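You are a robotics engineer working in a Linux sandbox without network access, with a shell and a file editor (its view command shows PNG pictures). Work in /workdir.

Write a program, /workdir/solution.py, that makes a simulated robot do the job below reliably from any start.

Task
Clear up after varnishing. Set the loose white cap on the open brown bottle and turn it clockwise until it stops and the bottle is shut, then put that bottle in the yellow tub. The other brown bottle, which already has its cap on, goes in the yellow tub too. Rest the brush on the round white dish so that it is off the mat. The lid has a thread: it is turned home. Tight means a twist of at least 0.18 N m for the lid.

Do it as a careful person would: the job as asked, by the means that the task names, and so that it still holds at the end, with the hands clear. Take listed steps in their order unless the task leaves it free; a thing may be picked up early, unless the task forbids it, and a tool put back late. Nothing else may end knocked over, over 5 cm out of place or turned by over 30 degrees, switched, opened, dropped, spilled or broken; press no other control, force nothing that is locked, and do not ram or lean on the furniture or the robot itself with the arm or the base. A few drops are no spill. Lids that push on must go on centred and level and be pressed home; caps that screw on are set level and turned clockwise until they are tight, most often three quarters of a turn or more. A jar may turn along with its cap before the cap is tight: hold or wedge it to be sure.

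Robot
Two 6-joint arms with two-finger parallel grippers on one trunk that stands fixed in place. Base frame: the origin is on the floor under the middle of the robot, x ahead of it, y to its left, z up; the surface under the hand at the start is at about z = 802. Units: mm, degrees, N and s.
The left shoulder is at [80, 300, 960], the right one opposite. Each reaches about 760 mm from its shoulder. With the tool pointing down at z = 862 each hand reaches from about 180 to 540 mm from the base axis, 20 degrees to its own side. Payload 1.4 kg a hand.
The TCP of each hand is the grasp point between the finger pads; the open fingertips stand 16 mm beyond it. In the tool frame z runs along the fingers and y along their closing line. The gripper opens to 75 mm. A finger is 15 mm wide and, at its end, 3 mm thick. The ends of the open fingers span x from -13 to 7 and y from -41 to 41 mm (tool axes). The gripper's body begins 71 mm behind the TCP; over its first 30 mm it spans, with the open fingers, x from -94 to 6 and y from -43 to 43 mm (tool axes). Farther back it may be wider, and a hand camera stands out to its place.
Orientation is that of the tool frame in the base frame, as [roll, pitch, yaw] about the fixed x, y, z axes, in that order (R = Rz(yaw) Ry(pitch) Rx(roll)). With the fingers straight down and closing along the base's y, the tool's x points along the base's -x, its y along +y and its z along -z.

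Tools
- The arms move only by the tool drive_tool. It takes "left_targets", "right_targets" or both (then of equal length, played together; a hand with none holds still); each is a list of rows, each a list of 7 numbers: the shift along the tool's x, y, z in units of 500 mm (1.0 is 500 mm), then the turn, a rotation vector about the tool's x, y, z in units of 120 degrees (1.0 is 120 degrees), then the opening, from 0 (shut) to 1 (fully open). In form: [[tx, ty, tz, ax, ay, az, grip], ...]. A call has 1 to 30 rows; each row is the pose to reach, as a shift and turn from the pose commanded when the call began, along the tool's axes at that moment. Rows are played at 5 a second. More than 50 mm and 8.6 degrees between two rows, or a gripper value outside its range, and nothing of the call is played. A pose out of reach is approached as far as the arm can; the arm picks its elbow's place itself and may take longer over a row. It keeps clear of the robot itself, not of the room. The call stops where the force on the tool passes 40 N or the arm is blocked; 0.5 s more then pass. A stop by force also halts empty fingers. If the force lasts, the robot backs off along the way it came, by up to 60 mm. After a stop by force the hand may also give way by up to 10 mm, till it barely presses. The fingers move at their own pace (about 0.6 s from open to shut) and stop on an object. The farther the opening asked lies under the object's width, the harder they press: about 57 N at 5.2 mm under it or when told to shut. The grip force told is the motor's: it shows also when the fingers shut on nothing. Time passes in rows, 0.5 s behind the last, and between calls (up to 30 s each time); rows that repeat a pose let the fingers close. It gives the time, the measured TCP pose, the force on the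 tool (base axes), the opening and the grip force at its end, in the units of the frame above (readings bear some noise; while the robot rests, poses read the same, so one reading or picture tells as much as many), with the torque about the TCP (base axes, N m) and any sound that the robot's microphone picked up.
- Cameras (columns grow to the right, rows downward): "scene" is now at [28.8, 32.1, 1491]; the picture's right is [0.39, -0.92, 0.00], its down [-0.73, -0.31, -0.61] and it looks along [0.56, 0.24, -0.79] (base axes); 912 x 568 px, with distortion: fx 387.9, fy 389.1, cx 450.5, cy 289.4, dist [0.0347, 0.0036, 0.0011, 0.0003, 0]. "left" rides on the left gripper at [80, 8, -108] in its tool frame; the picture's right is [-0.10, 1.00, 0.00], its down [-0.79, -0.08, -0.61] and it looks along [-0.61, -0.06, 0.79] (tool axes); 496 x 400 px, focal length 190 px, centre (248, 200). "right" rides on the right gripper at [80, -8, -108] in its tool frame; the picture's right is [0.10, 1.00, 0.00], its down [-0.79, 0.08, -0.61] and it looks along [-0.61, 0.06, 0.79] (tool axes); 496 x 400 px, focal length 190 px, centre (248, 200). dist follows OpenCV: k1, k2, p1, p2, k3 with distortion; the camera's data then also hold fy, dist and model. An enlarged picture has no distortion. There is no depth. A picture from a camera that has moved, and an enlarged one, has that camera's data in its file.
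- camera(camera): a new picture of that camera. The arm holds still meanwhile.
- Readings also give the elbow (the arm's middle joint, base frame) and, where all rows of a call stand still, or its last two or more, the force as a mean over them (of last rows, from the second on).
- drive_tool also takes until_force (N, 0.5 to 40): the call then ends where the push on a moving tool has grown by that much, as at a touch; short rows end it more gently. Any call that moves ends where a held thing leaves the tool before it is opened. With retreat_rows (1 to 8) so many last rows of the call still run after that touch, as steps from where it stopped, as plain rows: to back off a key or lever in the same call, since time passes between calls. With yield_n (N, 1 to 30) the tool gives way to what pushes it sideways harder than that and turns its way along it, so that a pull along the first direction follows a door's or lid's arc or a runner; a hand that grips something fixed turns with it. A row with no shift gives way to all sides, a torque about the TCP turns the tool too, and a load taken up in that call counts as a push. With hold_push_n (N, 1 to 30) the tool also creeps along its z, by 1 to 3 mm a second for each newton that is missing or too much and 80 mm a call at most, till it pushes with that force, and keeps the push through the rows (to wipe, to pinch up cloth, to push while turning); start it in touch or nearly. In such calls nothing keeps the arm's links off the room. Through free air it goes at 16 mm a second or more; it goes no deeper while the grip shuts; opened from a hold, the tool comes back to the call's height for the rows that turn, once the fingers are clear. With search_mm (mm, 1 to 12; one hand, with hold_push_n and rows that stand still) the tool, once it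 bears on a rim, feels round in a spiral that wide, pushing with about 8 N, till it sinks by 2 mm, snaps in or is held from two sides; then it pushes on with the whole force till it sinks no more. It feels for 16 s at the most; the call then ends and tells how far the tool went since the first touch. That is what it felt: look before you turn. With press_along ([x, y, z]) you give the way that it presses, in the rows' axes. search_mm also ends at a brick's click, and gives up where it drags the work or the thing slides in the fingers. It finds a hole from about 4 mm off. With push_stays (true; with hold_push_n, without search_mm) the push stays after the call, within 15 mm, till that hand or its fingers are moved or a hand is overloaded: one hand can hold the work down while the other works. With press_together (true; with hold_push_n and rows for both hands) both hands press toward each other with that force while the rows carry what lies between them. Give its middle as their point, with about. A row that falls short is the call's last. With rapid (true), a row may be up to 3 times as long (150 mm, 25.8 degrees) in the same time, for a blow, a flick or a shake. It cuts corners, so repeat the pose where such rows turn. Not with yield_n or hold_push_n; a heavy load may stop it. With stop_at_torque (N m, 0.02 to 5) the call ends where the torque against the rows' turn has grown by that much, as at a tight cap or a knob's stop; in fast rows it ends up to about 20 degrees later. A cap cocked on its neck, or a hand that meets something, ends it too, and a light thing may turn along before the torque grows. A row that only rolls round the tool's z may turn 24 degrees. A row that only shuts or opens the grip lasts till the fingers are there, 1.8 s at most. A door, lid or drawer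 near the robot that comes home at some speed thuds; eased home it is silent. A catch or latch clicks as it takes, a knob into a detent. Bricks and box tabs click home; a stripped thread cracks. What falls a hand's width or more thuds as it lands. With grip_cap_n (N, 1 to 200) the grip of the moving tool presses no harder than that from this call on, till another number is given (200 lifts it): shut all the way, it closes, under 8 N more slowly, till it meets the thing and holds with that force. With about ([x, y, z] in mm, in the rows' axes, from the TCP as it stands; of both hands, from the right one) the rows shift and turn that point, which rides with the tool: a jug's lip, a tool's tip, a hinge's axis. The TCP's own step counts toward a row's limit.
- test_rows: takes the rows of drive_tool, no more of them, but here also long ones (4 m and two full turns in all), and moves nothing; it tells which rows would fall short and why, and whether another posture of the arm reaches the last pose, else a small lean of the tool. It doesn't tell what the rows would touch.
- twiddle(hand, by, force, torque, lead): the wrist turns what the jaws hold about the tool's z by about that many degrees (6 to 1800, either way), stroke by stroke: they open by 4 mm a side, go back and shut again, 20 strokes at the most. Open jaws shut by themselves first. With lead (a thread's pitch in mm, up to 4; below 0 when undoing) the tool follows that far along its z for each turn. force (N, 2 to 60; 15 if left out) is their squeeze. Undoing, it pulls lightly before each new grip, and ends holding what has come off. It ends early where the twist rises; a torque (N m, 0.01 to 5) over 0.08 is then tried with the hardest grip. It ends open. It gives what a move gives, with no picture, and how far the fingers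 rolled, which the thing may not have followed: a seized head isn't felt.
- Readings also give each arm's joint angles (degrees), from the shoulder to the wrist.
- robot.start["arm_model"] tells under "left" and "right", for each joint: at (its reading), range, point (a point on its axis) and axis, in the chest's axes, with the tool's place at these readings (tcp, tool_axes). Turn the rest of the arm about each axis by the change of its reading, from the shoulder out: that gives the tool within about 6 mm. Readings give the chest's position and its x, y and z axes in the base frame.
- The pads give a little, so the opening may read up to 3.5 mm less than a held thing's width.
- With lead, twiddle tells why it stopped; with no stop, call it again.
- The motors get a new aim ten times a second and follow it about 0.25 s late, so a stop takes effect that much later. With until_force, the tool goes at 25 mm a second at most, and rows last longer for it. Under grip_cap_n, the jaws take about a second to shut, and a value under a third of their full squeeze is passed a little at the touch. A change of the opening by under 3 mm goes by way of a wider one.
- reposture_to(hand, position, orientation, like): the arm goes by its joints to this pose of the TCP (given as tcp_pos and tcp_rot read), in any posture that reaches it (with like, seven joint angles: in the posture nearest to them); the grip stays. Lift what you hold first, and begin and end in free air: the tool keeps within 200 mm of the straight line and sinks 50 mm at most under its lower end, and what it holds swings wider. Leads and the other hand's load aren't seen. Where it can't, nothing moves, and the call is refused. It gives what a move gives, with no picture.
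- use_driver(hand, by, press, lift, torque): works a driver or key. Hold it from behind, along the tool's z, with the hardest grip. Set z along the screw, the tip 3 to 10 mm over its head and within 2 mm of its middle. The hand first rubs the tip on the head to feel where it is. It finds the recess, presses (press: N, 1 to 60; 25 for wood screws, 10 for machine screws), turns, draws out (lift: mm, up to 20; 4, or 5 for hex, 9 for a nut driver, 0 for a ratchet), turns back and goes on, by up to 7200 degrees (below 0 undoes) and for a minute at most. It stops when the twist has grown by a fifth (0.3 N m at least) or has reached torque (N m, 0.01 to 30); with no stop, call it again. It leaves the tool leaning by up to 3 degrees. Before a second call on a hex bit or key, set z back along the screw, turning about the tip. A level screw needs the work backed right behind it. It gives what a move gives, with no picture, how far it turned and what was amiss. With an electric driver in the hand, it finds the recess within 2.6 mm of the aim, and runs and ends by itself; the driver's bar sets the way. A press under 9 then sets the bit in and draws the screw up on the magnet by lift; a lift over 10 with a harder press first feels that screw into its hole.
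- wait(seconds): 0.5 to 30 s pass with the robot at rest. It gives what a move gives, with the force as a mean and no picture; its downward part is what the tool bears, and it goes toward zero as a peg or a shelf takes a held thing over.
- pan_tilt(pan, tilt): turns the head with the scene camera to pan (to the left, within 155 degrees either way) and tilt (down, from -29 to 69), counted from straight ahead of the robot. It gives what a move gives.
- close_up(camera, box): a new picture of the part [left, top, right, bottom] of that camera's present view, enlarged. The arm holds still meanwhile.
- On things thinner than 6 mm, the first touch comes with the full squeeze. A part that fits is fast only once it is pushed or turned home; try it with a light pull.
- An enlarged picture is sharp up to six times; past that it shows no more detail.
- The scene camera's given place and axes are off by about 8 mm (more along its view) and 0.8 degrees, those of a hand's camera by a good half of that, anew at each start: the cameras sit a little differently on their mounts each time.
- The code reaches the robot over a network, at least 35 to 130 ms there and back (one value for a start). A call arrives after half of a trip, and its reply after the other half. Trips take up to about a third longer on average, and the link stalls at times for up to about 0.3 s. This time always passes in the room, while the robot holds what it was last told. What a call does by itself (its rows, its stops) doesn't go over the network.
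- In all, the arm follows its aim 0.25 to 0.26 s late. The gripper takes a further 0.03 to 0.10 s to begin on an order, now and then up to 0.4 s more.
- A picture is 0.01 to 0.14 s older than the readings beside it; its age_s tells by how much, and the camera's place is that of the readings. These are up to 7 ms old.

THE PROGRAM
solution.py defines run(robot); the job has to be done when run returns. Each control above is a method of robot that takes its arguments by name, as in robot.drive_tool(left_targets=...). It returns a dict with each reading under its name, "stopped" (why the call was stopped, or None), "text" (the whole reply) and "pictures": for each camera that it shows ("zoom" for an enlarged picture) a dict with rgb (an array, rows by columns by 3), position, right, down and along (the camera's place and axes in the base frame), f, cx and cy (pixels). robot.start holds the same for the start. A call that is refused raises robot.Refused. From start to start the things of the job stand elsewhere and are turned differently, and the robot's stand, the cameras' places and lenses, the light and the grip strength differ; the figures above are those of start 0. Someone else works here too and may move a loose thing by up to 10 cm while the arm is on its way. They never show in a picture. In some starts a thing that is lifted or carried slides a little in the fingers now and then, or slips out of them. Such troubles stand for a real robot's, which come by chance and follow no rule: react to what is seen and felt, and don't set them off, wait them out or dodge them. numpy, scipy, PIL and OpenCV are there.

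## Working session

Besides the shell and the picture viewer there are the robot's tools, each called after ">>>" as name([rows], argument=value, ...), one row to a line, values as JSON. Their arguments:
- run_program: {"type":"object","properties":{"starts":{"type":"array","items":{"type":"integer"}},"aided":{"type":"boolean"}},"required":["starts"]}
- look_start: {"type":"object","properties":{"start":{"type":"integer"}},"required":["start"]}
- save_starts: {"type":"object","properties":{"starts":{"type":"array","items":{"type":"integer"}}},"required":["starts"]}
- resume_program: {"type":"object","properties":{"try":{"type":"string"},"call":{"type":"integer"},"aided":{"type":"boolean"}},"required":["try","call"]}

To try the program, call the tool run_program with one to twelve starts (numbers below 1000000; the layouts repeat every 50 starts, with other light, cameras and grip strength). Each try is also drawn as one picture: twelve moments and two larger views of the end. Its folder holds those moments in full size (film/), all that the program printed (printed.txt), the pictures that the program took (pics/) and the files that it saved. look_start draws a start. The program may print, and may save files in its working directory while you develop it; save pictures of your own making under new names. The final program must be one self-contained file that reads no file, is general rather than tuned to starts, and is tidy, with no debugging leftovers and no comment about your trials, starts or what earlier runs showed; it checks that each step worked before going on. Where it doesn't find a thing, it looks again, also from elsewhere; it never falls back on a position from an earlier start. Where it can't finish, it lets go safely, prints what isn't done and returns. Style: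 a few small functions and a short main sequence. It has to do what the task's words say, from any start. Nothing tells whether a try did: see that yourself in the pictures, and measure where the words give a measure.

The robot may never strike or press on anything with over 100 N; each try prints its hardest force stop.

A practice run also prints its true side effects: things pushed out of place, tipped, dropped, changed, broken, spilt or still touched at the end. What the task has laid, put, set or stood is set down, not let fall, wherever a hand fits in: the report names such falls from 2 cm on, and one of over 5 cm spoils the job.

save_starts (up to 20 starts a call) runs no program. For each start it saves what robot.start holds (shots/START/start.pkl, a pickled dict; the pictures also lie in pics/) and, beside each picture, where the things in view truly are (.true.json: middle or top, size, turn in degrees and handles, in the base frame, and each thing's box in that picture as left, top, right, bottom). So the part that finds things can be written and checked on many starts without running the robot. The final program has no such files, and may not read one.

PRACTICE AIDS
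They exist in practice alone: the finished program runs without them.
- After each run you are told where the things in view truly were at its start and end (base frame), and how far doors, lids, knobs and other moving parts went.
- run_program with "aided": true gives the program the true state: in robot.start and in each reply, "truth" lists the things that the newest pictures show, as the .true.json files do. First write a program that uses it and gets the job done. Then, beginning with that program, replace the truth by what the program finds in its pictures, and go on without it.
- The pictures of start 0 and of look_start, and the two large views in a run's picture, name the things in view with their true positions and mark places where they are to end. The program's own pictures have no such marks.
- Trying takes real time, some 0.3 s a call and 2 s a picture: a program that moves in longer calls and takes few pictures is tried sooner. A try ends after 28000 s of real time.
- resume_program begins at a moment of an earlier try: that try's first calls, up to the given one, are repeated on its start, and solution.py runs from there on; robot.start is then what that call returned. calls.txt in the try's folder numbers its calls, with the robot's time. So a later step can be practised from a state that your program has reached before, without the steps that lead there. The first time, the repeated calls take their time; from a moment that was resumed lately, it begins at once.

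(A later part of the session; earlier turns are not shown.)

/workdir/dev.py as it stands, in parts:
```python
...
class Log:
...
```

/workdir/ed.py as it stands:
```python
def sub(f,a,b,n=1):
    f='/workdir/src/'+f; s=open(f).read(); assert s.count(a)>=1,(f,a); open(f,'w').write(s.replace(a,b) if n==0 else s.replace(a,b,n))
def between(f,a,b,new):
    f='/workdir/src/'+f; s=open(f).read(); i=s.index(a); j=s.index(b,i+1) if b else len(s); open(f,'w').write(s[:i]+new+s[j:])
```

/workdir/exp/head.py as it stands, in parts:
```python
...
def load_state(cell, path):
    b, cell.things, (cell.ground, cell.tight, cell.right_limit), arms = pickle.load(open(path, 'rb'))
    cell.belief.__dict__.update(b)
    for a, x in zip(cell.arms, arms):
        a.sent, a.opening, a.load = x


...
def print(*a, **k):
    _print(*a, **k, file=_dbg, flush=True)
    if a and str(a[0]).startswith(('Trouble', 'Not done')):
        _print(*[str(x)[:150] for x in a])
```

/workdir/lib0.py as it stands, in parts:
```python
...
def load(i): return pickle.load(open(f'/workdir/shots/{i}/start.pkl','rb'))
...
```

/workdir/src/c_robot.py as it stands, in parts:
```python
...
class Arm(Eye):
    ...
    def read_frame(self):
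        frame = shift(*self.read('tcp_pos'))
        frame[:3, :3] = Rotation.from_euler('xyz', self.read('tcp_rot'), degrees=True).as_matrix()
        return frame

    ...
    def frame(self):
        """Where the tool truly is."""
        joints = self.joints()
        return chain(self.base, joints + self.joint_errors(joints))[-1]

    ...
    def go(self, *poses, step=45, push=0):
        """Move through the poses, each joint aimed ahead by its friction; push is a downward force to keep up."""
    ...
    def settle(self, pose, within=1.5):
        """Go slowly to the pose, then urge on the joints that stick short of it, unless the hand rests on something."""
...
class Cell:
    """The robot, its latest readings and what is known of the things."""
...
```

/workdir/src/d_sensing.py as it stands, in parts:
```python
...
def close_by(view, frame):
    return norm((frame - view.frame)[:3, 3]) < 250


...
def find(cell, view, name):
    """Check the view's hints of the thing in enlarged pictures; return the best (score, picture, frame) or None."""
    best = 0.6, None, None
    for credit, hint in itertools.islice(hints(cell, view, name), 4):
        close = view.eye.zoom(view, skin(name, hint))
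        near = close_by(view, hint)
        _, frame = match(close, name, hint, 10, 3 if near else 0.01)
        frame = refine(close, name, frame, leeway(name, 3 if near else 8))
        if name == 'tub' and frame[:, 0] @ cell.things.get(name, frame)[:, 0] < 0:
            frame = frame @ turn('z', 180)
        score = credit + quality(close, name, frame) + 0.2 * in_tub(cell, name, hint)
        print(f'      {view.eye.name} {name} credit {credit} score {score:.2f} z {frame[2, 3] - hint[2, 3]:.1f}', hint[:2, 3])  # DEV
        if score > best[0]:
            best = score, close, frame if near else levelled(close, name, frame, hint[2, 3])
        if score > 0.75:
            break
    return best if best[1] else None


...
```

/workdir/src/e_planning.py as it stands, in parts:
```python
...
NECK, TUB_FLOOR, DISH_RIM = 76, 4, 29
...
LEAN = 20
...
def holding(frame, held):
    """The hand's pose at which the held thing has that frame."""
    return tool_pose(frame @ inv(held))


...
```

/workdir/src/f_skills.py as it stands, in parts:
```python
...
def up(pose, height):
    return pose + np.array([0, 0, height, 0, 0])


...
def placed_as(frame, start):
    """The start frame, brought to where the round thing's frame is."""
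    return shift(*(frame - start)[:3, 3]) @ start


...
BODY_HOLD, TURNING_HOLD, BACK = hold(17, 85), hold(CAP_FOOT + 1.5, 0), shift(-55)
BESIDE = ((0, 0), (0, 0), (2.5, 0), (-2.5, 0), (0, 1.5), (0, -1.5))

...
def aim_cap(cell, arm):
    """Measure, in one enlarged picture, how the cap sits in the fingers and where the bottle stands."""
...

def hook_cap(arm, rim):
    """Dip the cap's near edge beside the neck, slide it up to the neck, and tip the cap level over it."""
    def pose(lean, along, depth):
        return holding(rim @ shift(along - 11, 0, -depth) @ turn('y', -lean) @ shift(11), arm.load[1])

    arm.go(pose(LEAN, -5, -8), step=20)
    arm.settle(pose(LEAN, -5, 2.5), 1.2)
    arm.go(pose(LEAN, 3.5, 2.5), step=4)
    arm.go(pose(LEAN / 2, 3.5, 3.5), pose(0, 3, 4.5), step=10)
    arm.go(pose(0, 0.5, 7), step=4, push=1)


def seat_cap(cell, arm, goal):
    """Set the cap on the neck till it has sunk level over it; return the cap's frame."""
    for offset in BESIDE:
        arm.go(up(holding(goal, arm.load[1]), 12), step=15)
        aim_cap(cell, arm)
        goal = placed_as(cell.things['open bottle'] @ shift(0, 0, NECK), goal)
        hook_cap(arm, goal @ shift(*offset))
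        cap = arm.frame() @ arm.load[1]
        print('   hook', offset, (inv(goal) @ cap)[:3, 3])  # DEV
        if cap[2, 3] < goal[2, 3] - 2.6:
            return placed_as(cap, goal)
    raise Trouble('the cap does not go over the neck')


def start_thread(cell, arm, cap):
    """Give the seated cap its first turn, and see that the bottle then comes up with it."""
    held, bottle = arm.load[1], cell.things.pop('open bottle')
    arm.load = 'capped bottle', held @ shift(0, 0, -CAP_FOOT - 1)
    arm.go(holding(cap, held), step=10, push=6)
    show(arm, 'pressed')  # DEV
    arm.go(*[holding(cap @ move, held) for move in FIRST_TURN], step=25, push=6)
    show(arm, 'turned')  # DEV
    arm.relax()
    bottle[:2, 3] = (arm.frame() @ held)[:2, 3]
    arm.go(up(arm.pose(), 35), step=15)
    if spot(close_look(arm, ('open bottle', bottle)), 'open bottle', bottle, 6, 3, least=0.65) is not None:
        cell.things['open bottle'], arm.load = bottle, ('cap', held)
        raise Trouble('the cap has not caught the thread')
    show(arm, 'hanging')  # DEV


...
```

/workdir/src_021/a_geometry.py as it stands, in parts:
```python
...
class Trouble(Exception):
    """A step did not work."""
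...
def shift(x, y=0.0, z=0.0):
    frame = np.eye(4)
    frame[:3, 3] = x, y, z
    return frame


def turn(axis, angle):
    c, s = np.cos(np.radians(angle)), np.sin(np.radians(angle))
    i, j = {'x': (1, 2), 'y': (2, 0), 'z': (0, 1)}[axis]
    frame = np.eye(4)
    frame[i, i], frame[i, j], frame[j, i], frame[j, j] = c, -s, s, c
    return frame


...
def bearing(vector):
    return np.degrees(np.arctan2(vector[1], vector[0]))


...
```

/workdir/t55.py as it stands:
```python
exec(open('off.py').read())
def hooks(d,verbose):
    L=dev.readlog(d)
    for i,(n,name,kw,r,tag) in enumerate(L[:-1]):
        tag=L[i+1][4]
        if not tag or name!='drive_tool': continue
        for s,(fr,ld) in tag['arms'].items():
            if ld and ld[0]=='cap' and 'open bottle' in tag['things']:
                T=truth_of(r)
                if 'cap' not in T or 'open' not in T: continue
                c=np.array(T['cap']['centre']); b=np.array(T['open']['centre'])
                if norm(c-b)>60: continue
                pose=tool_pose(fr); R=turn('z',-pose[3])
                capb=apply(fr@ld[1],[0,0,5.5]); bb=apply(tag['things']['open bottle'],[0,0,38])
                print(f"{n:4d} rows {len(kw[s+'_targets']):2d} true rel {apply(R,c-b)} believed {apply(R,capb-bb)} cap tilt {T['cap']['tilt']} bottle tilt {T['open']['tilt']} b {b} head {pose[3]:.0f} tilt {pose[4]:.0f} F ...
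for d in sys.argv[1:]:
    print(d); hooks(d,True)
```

View /workdir/v/a.png

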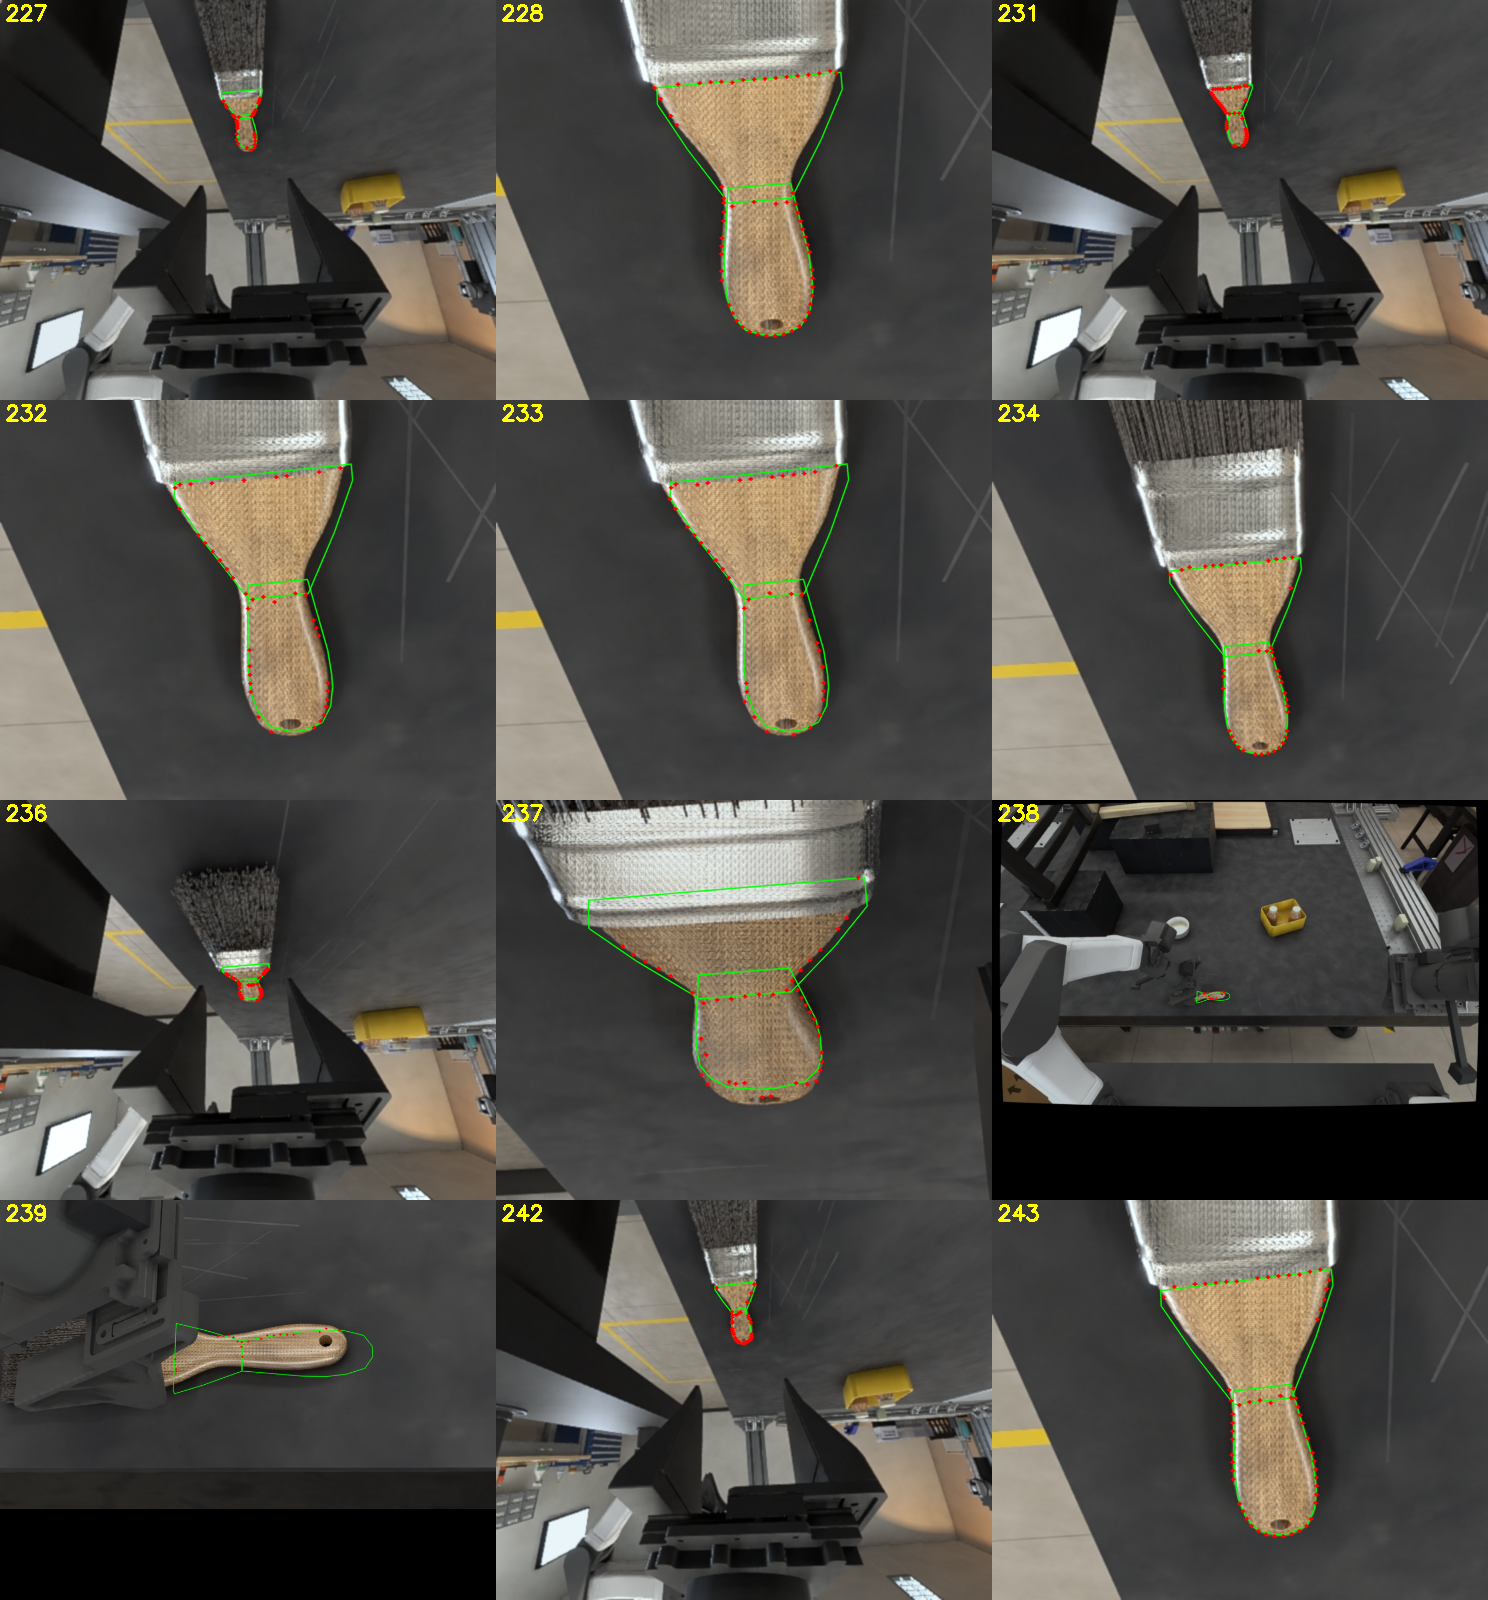

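```bash
cd /workdir && cp -r src src_024 && python3 - <<'E'
from ed import *
between('src/f_skills.py','def hook_cap(arm, rim):','def start_thread(cell, arm, cap):','''def hook_cap(arm, rim):
    """Dip the cap's near edge beside the neck, slide it up to the neck and tip it level; return whether it sank."""
    def pose(lean, along, depth):
        return holding(rim @ shift(along - 11, 0, -depth) @ turn('y', -lean) @ shift(11), arm.load[1])

    def sunk():
        return (rim - arm.frame() @ arm.load[1])[2, 3]

    arm.go(pose(LEAN, -5, -8), step=20)
    arm.settle(pose(LEAN, -5, 1), 1.2)
    arm.go(pose(LEAN, 3.5, 1), step=4)
    arm.go(pose(LEAN / 2, 3.5, 2), pose(0, 3, 3.5), step=10)
    print('   levelled', (inv(rim) @ arm.frame() @ arm.load[1])[:3, 3])  # DEV
    if sunk() > 0:
        arm.go(pose(0, 0.5, 7), step=4, push=1)
    return sunk() > 2.6


def seat_cap(cell, arm, goal):
    """Set the cap on the neck till it has sunk level over it; return the cap's frame."""
    for offset in BESIDE:
        arm.go(up(holding(goal, arm.load[1]), 12), step=15)
        aim_cap(cell, arm)
        goal = placed_as(cell.things['open bottle'] @ shift(0, 0, NECK), goal)
        if hook_cap(arm, goal @ shift(*offset)):
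            print('   hook', offset, (inv(goal) @ arm.frame() @ arm.load[1])[:3, 3])  # DEV
            return placed_as(arm.frame() @ arm.load[1], goal)
        print('   hook failed', offset, (inv(goal) @ arm.frame() @ arm.load[1])[:3, 3])  # DEV
    raise Trouble('the cap does not go over the neck')


''')
sub('src/f_skills.py',"BESIDE = ((0, 0), (0, 0), (2.5, 0), (-2.5, 0), (0, 1.5), (0, -1.5))","BESIDE = ((0, 0, 0), (1.5, 0, 0.7), (0, 0, -1.3), (-2, 0, 0), (1, 1.5, 0), (1, -1.5, 0))")
sub('src/d_sensing.py',"near = close_by(view, hint)\n","near = close_by(view, hint) and name != 'brush'\n")
E
cat ed.py; grep -n "def start_thread" src/f_skills.py
cat > exp/e_hook.py <<'E'
import glob


def run(robot):
    robot = dev.Log(robot)
    cell = Cell(robot)
    robot.cell = cell
    now = cell.arms[0].read_frame()
    path = min(glob.glob('/workdir/runs/02[14]_start*/over.pkl'), key=lambda p: norm(pickle.load(open(p, 'rb'))[3][0][0] - now))
    print(path)
    load_state(cell, path)
    arm = next(arm for arm in cell.arms if arm.load)
    goal = placed_as(cell.things['open bottle'] @ shift(0, 0, NECK), turn('z', 15 * round(bearing((arm.frame() @ arm.load[1])[:, 0]) / 15)))
    seat_cap(cell, arm, goal)
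E
./build.sh exp/head.py exp/e_hook.py; grep "STATE over" runs/024_start{23,27,16,21}/dbg.txt runs/021_start{12,24,26}/dbg.txt
```

```text
def sub(f,a,b,n=1):
    f='/workdir/src/'+f; s=open(f).read(); assert s.count(a)>=1,(f,a); open(f,'w').write(s.replace(a,b) if n==0 else s.replace(a,b,n))
def between(f,a,b,new):
    f='/workdir/src/'+f; s=open(f).read(); i=s.index(a); j=s.index(b,i+1) if b else len(s); open(f,'w').write(s[:i]+new+s[j:])
254:def start_thread(cell, arm, cap):
1567 solution.py
runs/024_start23/dbg.txt:STATE over after call 64
runs/024_start27/dbg.txt:STATE over after call 66
runs/024_start16/dbg.txt:STATE over after call 67
runs/024_start21/dbg.txt:STATE over after call 69
runs/021_start12/dbg.txt:STATE over after call 66
runs/021_start24/dbg.txt:STATE over after call 73
runs/021_start26/dbg.txt:STATE over after call 78Traceback (most recent call last):
  File "<stdin>", line 2, in <module>
  File "/workdir/ed.py", line 4, in between
    f='/workdir/src/'+f; s=open(f).read(); i=s.index(a); j=s.index(b,i+1) if b else len(s); open(f,'w').write(s[:i]+new+s[j:])
                           ~~~~^^^
FileNotFoundError: [Errno 2] No such file or directory: '/workdir/src/src/f_skills.py'
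```

```bash
cd /workdir && python3 - <<'E'
from ed import *
between('f_skills.py','def hook_cap(arm, rim):','def start_thread(cell, arm, cap):','''def hook_cap(arm, rim):
    """Dip the cap's near edge beside the neck, slide it up to the neck and tip it level; return whether it sank."""
    def pose(lean, along, depth):
        return holding(rim @ shift(along - 11, 0, -depth) @ turn('y', -lean) @ shift(11), arm.load[1])

    def sunk():
        return (rim - arm.frame() @ arm.load[1])[2, 3]

    arm.go(pose(LEAN, -5, -8), step=20)
    arm.settle(pose(LEAN, -5, 1), 1.2)
    arm.go(pose(LEAN, 3.5, 1), step=4)
    arm.go(pose(LEAN / 2, 3.5, 2), pose(0, 3, 3.5), step=10)
    print('   levelled', (inv(rim) @ arm.frame() @ arm.load[1])[:3, 3])  # DEV
    if sunk() > 0:
        arm.go(pose(0, 0.5, 7), step=4, push=1)
    return sunk() > 2.6


def seat_cap(cell, arm, goal):
    """Set the cap on the neck till it has sunk level over it; return the cap's frame."""
    for offset in BESIDE:
        arm.go(up(holding(goal, arm.load[1]), 12), step=15)
        aim_cap(cell, arm)
        goal = placed_as(cell.things['open bottle'] @ shift(0, 0, NECK), goal)
        if hook_cap(arm, goal @ shift(*offset)):
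            print('   hook', offset, (inv(goal) @ arm.frame() @ arm.load[1])[:3, 3])  # DEV
            return placed_as(arm.frame() @ arm.load[1], goal)
        print('   hook failed', offset, (inv(goal) @ arm.frame() @ arm.load[1])[:3, 3])  # DEV
    raise Trouble('the cap does not go over the neck')


''')
sub('f_skills.py',"BESIDE = ((0, 0), (0, 0), (2.5, 0), (-2.5, 0), (0, 1.5), (0, -1.5))","BESIDE = ((0, 0, 0), (1.5, 0, 0), (0, 0, -1.2), (-2, 0, 0), (1, 1.5, 0), (1, -1.5, 0))")
sub('d_sensing.py',"near = close_by(view, hint)\n","near = close_by(view, hint) and name != 'brush'\n")
E
./build.sh exp/head.py exp/e_hook.py
```

```text
1572 solution.py
```

>>> resume_program(try="024_start23", call=64, aided=true)

```text
start 23: the program ran to its end; ended at 137 s after 11 calls; force stops 0; side effects: varnish/cap is still touched; picture: runs/025_start23/film.png
truly, at the start (base frame, mm): varnish bottle middle [347.0, -121.0, 839.0], turned -7.0 degrees; yellow parts tub middle [644.0, -135.0, 829.0], turned 110.0 degrees; varnish bottle middle [417.0, -20.0, 835.0], turned -90.0 degrees; glue brush middle [356.0, 142.0, 808.0], turned 94.0 degrees; glue dish middle [612.0, 231.0, 816.0], turned -90.0 degrees; lid middle [537.0, -260.0, 807.0], turned -90.0 degrees; lid middle [417.0, -20.0, 867.0], turned -90.0 degrees; long spacer block middle [620.0, -536.0, 825.0], turned -90.0 degrees; taped riser block middle [652.0, 562.0, 881.0], turned -90.0 degrees; short stop block middle [635.0, 638.0, 980.0], turned -110.0 degrees
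truly, at the end (base frame, mm): varnish bottle middle [350.0, -116.0, 839.0], turned -7.0 degrees; yellow parts tub middle [644.0, -135.0, 829.0], turned 110.0 degrees; varnish bottle middle [417.0, -20.0, 835.0], turned -90.0 degrees; glue brush middle [356.0, 142.0, 808.0], turned 94.0 degrees; glue dish middle [612.0, 231.0, 816.0], turned -90.0 degrees; lid middle [349.0, -117.0, 878.0], turned -15.0 degrees; lid middle [417.0, -20.0, 867.0], turned -90.0 degrees
```

>>> resume_program(try="024_start27", call=66, aided=true)

```text
start 27: the program ran to its end; ended at 133 s after 15 calls; force stops 0; side effects: varnish/cap is still touched; picture: runs/026_start27/film.png
truly, at the start (base frame, mm): varnish bottle middle [337.0, -92.0, 839.0], turned -131.0 degrees; yellow parts tub middle [597.0, -12.0, 829.0], turned 132.0 degrees; varnish bottle middle [410.0, 74.0, 835.0], turned -90.0 degrees; glue brush middle [349.0, 285.0, 808.0], turned 111.0 degrees; glue dish middle [578.0, 242.0, 816.0], turned 171.0 degrees; lid middle [530.0, -166.0, 807.0], turned -90.0 degrees; lid middle [410.0, 74.0, 867.0], turned -90.0 degrees; long spacer block middle [570.0, -486.0, 825.0], turned -90.0 degrees; taped riser block middle [602.0, 612.0, 881.0], turned -90.0 degrees; short stop block middle [585.0, 688.0, 980.0], turned -110.0 degrees
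truly, at the end (base frame, mm): varnish bottle middle [338.0, -90.0, 840.0], turned -131.0 degrees; yellow parts tub middle [597.0, -12.0, 829.0], turned 132.0 degrees; varnish bottle middle [410.0, 74.0, 835.0], turned -90.0 degrees; glue brush middle [349.0, 285.0, 808.0], turned 111.0 degrees; glue dish middle [578.0, 242.0, 816.0], turned 171.0 degrees; lid middle [338.0, -89.0, 879.0], turned -30.0 degrees; lid middle [410.0, 74.0, 867.0], turned -90.0 degrees
```

>>> resume_program(try="021_start24", call=73, aided=true)

```text
start 24: the program ran to its end; ended at 139 s after 14 calls; force stops 0; side effects: varnish/cap is still touched; picture: runs/027_start24/film.png
truly, at the start (base frame, mm): varnish bottle middle [397.0, -290.0, 839.0], turned -151.0 degrees; yellow parts tub middle [637.0, -196.0, 829.0], turned -79.0 degrees; varnish bottle middle [410.0, -140.0, 835.0], turned -90.0 degrees; glue brush middle [349.0, 68.0, 808.0], turned -121.0 degrees; glue dish middle [520.0, 90.0, 816.0], turned -90.0 degrees; lid middle [410.0, -140.0, 867.0], turned -90.0 degrees; long spacer block middle [570.0, -486.0, 825.0], turned -90.0 degrees; taped riser block middle [602.0, 612.0, 881.0], turned -90.0 degrees; short stop block middle [585.0, 688.0, 980.0], turned -110.0 degrees
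truly, at the end (base frame, mm): varnish bottle middle [397.0, -289.0, 840.0], turned -151.0 degrees; yellow parts tub middle [637.0, -196.0, 829.0], turned -79.0 degrees; varnish bottle middle [410.0, -140.0, 835.0], turned -90.0 degrees; glue brush middle [349.0, 68.0, 808.0], turned -121.0 degrees; glue dish middle [520.0, 90.0, 816.0], turned -90.0 degrees; lid middle [397.0, -289.0, 879.0], turned -75.0 degrees; lid middle [410.0, -140.0, 867.0], turned -90.0 degrees; long spacer block middle [570.0, -486.0, 825.0], turned -90.0 degrees
```

>>> resume_program(try="021_start26", call=78, aided=true)

```text
start 26: the program ran to its end; ended at 146 s after 13 calls; force stops 0; side effects: varnish/cap is still touched; picture: runs/028_start26/film.png
truly, at the start (base frame, mm): varnish bottle middle [519.0, -297.0, 839.0], turned 36.0 degrees; yellow parts tub middle [683.0, -225.0, 829.0], turned -30.0 degrees; varnish bottle middle [460.0, -158.0, 835.0], turned -90.0 degrees; glue brush middle [492.0, -10.0, 808.0], turned 94.0 degrees; glue dish middle [570.0, 72.0, 816.0], turned -90.0 degrees; long spacer block middle [620.0, -486.0, 825.0], turned -90.0 degrees; lid middle [580.0, -398.0, 807.0], turned -90.0 degrees; taped riser block middle [652.0, 612.0, 881.0], turned -90.0 degrees
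truly, at the end (base frame, mm): varnish bottle middle [521.0, -299.0, 840.0], turned 34.0 degrees; yellow parts tub middle [683.0, -225.0, 829.0], turned -30.0 degrees; varnish bottle middle [460.0, -158.0, 835.0], turned -90.0 degrees; glue brush middle [492.0, -10.0, 808.0], turned 94.0 degrees; glue dish middle [570.0, 72.0, 816.0], turned -90.0 degrees; lid middle [520.0, -298.0, 879.0], turned -75.0 degrees; lid middle [460.0, -158.0, 867.0], turned -90.0 degrees; long spacer block middle [620.0, -486.0, 825.0], turned -90.0 degrees
```

>>> resume_program(try="021_start12", call=66, aided=true)

```text
start 12: the program ran to its end; ended at 133 s after 9 calls; force stops 0; side effects: varnish/cap is still touched; picture: runs/029_start12/film.png
truly, at the start (base frame, mm): varnish bottle middle [520.0, -136.0, 839.0], turned -159.0 degrees; yellow parts tub middle [630.0, 62.0, 829.0], turned 17.0 degrees; varnish bottle middle [460.0, -3.0, 835.0], turned -90.0 degrees; glue brush middle [382.0, 96.0, 808.0], turned -83.0 degrees; glue dish middle [654.0, 214.0, 816.0], turned 131.0 degrees; lid middle [580.0, -243.0, 807.0], turned -90.0 degrees; long spacer block middle [620.0, -486.0, 825.0], turned -90.0 degrees; lid middle [460.0, -3.0, 867.0], turned -90.0 degrees; taped riser block middle [652.0, 612.0, 881.0], turned -90.0 degrees
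truly, at the end (base frame, mm): varnish bottle middle [525.0, -132.0, 840.0], turned 175.0 degrees; yellow parts tub middle [630.0, 62.0, 829.0], turned 17.0 degrees; varnish bottle middle [460.0, -3.0, 835.0], turned -90.0 degrees; glue brush middle [382.0, 96.0, 808.0], turned -83.0 degrees; glue dish middle [654.0, 214.0, 816.0], turned 131.0 degrees; lid middle [524.0, -133.0, 879.0], turned -31.0 degrees; lid middle [460.0, -3.0, 867.0], turned -90.0 degrees
```

```bash
cd /workdir && for r in 025_start23 026_start27 027_start24 028_start26 029_start12; do grep -E "pkl|levelled|hook" runs/$r/dbg.txt; python3 t55.py runs/$r | cut -c1-170; done
```

```text
/workdir/runs/024_start23/over.pkl
   levelled [ 4.67  0.44 -3.06]
   hook (0, 0, 0) [ 3.53 -1.35 -3.64]
runs/025_start23
   1 rows  5 true rel [ 1.67  1.48 55.  ] believed [-1.26  0.07 54.07] cap tilt 1 bottle tilt 0 b [ 347. -121.  839.] head 75 tilt 20 F [-0.25  1.69  1.7 ]
   4 rows 15 true rel [-7.02 -0.83 53.  ] believed [-8.02 -0.35 54.19] cap tilt 20 bottle tilt 0 b [ 347. -121.  839.] head 75 tilt 41 F [ 2.07 -2.35  0.6 ]
   5 rows  5 true rel [-8.25 -0.12 43.  ] believed [-8.78  0.57 44.32] cap tilt 20 bottle tilt 0 b [ 347. -121.  839.] head 75 tilt 40 F [ 0.48 -1.01  1.8 ]
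   6 rows  1 true rel [-8.25 -0.11 43.  ] believed [-8.74  0.6  44.55] cap tilt 20 bottle tilt 0 b [ 347. -121.  839.] head 75 tilt 41 F [ 0.9   1.69 -0.3 ]
   7 rows  1 true rel [-8.25 -0.1  43.  ] believed [-8.1   1.33 44.55] cap tilt 20 bottle tilt 0 b [ 347. -121.  839.] head 75 tilt 41 F [ 0.38 -1.04 -0.1 ]
   8 rows  1 true rel [-8.25 -0.11 43.  ] believed [-8.09  0.16 44.67] cap tilt 20 bottle tilt 0 b [ 347. -121.  839.] head 75 tilt 41 F [ 0.    1.55 -1.3 ]
   9 rows  9 true rel [-0.97 -0.25 41.  ] believed [ 0.89  1.88 43.72] cap tilt 20 bottle tilt 2 b [ 347. -120.  840.] head 76 tilt 41 F [-2.76  2.28 -0.3 ]
  10 rows 26 true rel [-0.97 -0.26 39.  ] believed [ 4.63  0.48 40.44] cap tilt 0 bottle tilt 0 b [ 349. -116.  840.] head 75 tilt 21 F [-2.21  2.1  -0.1 ]
/workdir/runs/024_start27/over.pkl
   levelled [ 3.54  0.32 -3.58]
   hook (0, 0, 0) [ 1.94 -0.53 -3.87]
runs/026_start27
   1 rows  4 true rel [ 0.7   1.23 57.  ] believed [-0.24 -1.06 56.39] cap tilt 1 bottle tilt 0 b [337. -92. 839.] head 75 tilt 20 F [ 1.79 -2.72  0.7 ]
   4 rows 14 true rel [-7.99 -1.09 55.  ] believed [-8.69 -0.71 55.87] cap tilt 19 bottle tilt 0 b [337. -92. 839.] head 75 tilt 40 F [ 2.76 -1.44  0.9 ]
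   5 rows  6 true rel [-9.21 -0.4  44.  ] believed [-9.11  1.03 44.43] cap tilt 19 bottle tilt 0 b [337. -92. 839.] head 75 tilt 40 F [-0.49  0.28  2.1 ]
   6 rows  1 true rel [-9.21 -0.38 44.  ] believed [-8.47  1.33 44.43] cap tilt 19 bottle tilt 0 b [337. -92. 839.] head 75 tilt 40 F [-0.06 -0.53  0.2 ]
   7 rows  1 true rel [-9.21 -0.42 44.  ] believed [-8.9   0.23 44.83] cap tilt 19 bottle tilt 0 b [337. -92. 839.] head 75 tilt 40 F [-1.01  0.66 -1.1 ]
   8 rows  1 true rel [-8.95 -1.36 44.  ] believed [-8.49  0.68 44.74] cap tilt 19 bottle tilt 0 b [337. -92. 839.] head 75 tilt 40 F [ 0.06  0.53 -0.2 ]
   9 rows  1 true rel [-7.99 -1.1  44.  ] believed [-8.25  0.95 44.74] cap tilt 19 bottle tilt 0 b [337. -92. 839.] head 75 tilt 40 F [ 0.88 -0.18 -0.8 ]
  10 rows  1 true rel [-7.98 -1.12 44.  ] believed [-8.79  0.26 44.84] cap tilt 19 bottle tilt 0 b [337. -92. 839.] head 75 tilt 40 F [-0.87  2.46 -1.3 ]
  11 rows  1 true rel [-7.99 -1.09 44.  ] believed [-8.07  1.02 44.94] cap tilt 19 bottle tilt 0 b [337. -92. 839.] head 75 tilt 40 F [-0.27  0.24 -0.5 ]
  12 rows  1 true rel [-7.72 -2.09 45.  ] believed [-7.63 -0.59 45.84] cap tilt 19 bottle tilt 0 b [337. -92. 839.] head 75 tilt 40 F [-0.51  1.11 -0.4 ]
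  13 rows  9 true rel [-0.97 -0.26 41.  ] believed [-0.21  1.87 43.37] cap tilt 19 bottle tilt 0 b [337. -92. 840.] head 75 tilt 40 F [-2.92  2.44 -0.3 ]
  14 rows 26 true rel [ 0.  0. 39.] believed [ 3.52  0.3  39.92] cap tilt 1 bottle tilt 1 b [339. -89. 840.] head 75 tilt 20 F [-1.93  1.76 -0.1 ]
/workdir/runs/021_start24/over.pkl
   levelled [ 2.29  1.19 -5.44]
   hook (0, 0, 0) [ 1.8  -0.79 -5.44]
runs/027_start24
   1 rows  4 true rel [-3.86  1.04 58.  ] believed [-0.85  0.14 55.6 ] cap tilt 1 bottle tilt 0 b [ 397. -290.  839.] head 15 tilt 20 F [-0.32 -0.02  1.6 ]
   4 rows 15 true rel [-10.44  -0.3   56.  ] believed [-7.79 -0.93 55.42] cap tilt 20 bottle tilt 0 b [ 397. -290.  839.] head 15 tilt 41 F [3.21 0.38 0.  ]
   5 rows  5 true rel [-11.14   0.99  46.  ] believed [-8.73  1.56 44.93] cap tilt 20 bottle tilt 0 b [ 397. -290.  839.] head 15 tilt 40 F [ 0.4  -0.42  2.7 ]
   6 rows  1 true rel [-11.14   0.94  45.  ] believed [-8.83  0.57 44.38] cap tilt 20 bottle tilt 0 b [ 397. -290.  839.] head 15 tilt 40 F [ 2.18  0.03 -0.9 ]
   7 rows  1 true rel [-11.14   0.96  45.  ] believed [-8.63  0.97 44.48] cap tilt 20 bottle tilt 0 b [ 397. -290.  839.] head 15 tilt 40 F [ 0.77 -0.21 -0.4 ]
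   8 rows  1 true rel [-11.14   0.96  45.  ] believed [-8.75  0.47 44.48] cap tilt 20 bottle tilt 0 b [ 397. -290.  839.] head 15 tilt 40 F [ 0.67  0.54 -0.6 ]
   9 rows  1 true rel [-10.18   0.68  46.  ] believed [-8.64  0.42 45.12] cap tilt 20 bottle tilt 0 b [ 397. -290.  839.] head 15 tilt 41 F [ 2.32 -0.63 -0.7 ]
  10 rows  1 true rel [-10.18   0.68  46.  ] believed [-8.57  0.72 45.12] cap tilt 20 bottle tilt 0 b [ 397. -290.  839.] head 15 tilt 41 F [-0.84  0.33 -0.4 ]
  11 rows  1 true rel [-10.18   0.68  46.  ] believed [-8.55  0.4  45.22] cap tilt 20 bottle tilt 0 b [ 397. -290.  839.] head 15 tilt 41 F [-1.91  1.35  0.2 ]
  12 rows  9 true rel [-5.35 -0.62 43.  ] believed [-2.38  0.65 41.64] cap tilt 19 bottle tilt 0 b [ 397. -290.  839.] head 15 tilt 40 F [-3.82 -0.72 -0.4 ]
  13 rows 26 true rel [-0.26 -0.97 39.  ] believed [ 2.29  1.2  38.06] cap tilt 0 bottle tilt 0 b [ 397. -289.  840.] head 15 tilt 21 F [-4.24 -0.   -1.9 ]
/workdir/runs/021_start26/over.pkl
   levelled [ 1.83  0.59 -5.09]
   hook (0, 0, 0) [ 1.06 -1.19 -5.11]
runs/028_start26
   1 rows  4 true rel [-3.86  1.03 57.  ] believed [-0.62 -1.39 56.55] cap tilt 1 bottle tilt 0 b [ 519. -297.  839.] head 15 tilt 30 F [ 1.89 -0.3   0.6 ]
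   4 rows 15 true rel [-9.47 -0.53 54.  ] believed [-8.27 -0.49 53.61] cap tilt 21 bottle tilt 0 b [ 519. -297.  839.] head 15 tilt 51 F [ 5.04 -0.13 -0.1 ]
   5 rows  5 true rel [-10.7   -1.23  46.  ] believed [-9.34 -1.32 44.87] cap tilt 21 bottle tilt 0 b [ 519. -297.  839.] head 15 tilt 51 F [0.52 0.38 2.1 ]
   6 rows  1 true rel [-10.44  -0.18  45.  ] believed [-8.36  1.7  44.5 ] cap tilt 21 bottle tilt 0 b [ 519. -297.  839.] head 16 tilt 52 F [-0.14  0.25 -0.5 ]
   7 rows  1 true rel [-10.44  -0.2   45.  ] believed [-8.67 -0.13 44.3 ] cap tilt 21 bottle tilt 0 b [ 519. -297.  839.] head 16 tilt 52 F [-1.52  1.98  0.2 ]
   8 rows  1 true rel [-10.44  -0.18  46.  ] believed [-8.18  1.06 44.98] cap tilt 22 bottle tilt 0 b [ 519. -297.  839.] head 16 tilt 52 F [-1.94  0.86 -1.1 ]
   9 rows  1 true rel [-10.44  -0.21  46.  ] believed [-8.61 -0.08 44.88] cap tilt 22 bottle tilt 0 b [ 519. -297.  839.] head 16 tilt 52 F [-1.12  0.83 -1.  ]
  10 rows  1 true rel [-9.47 -0.48 46.  ] believed [-8.07  0.35 45.17] cap tilt 22 bottle tilt 0 b [ 519. -297.  839.] head 16 tilt 52 F [-1.64  1.18 -0.7 ]
  11 rows 10 true rel [-4.12  0.1  44.  ] believed [-2.26  1.91 42.66] cap tilt 21 bottle tilt 0 b [ 519. -297.  839.] head 15 tilt 51 F [-5.64  0.62  0.2 ]
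  12 rows 25 true rel [-0.7   1.23 39.  ] believed [ 1.84  0.67 38.41] cap tilt 1 bottle tilt 1 b [ 521. -299.  840.] head 16 tilt 32 F [-4.49 -0.1   0.  ]
/workdir/runs/021_start12/over.pkl
   levelled [ 4.93  0.84 -2.14]
   hook (0, 0, 0) [ 3.52 -2.29 -3.98]
runs/029_start12
   1 rows  4 true rel [-1.52  2.59 53.  ] believed [-1.58  0.03 53.19] cap tilt 1 bottle tilt 0 b [ 520. -136.  839.] head 60 tilt 30 F [ 0.57 -1.17  1.3 ]
   4 rows 15 true rel [-7.55 -0.97 51.  ] believed [-8.96 -0.19 52.84] cap tilt 20 bottle tilt 0 b [ 520. -136.  839.] head 59 tilt 50 F [ 2.22 -2.98  0.2 ]
   5 rows  6 true rel [-7.2   0.42 44.  ] believed [-8.39  0.64 44.76] cap tilt 20 bottle tilt 0 b [ 520. -136.  839.] head 60 tilt 50 F [-0.11 -0.41  1.5 ]
   6 rows  1 true rel [-6.69 -0.42 44.  ] believed [-8.37  0.15 45.65] cap tilt 20 bottle tilt 0 b [ 520. -136.  839.] head 60 tilt 50 F [ 2.3  -2.36  0.4 ]
   7 rows  8 true rel [-0.87 -0.5  42.  ] believed [ 0.15  2.17 43.8 ] cap tilt 20 bottle tilt 1 b [ 520. -135.  840.] head 60 tilt 50 F [-2.96  3.72  0.1 ]
   8 rows 26 true rel [-4.09  1.11 40.  ] believed [ 4.9   0.79 41.36] cap tilt 1 bottle tilt 7 b [ 526. -129.  841.] head 60 tilt 31 F [-2.49  2.95  0.6 ]
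```

```bash
cd /workdir && python3 - <<'E'
from ed import *
sub('f_skills.py',"arm.go(pose(LEAN, 3.5, 1), step=4)","arm.go(pose(LEAN, 3.5, 0), step=4)")
E
./build.sh exp/head.py
```

```text
1556 solution.py
```

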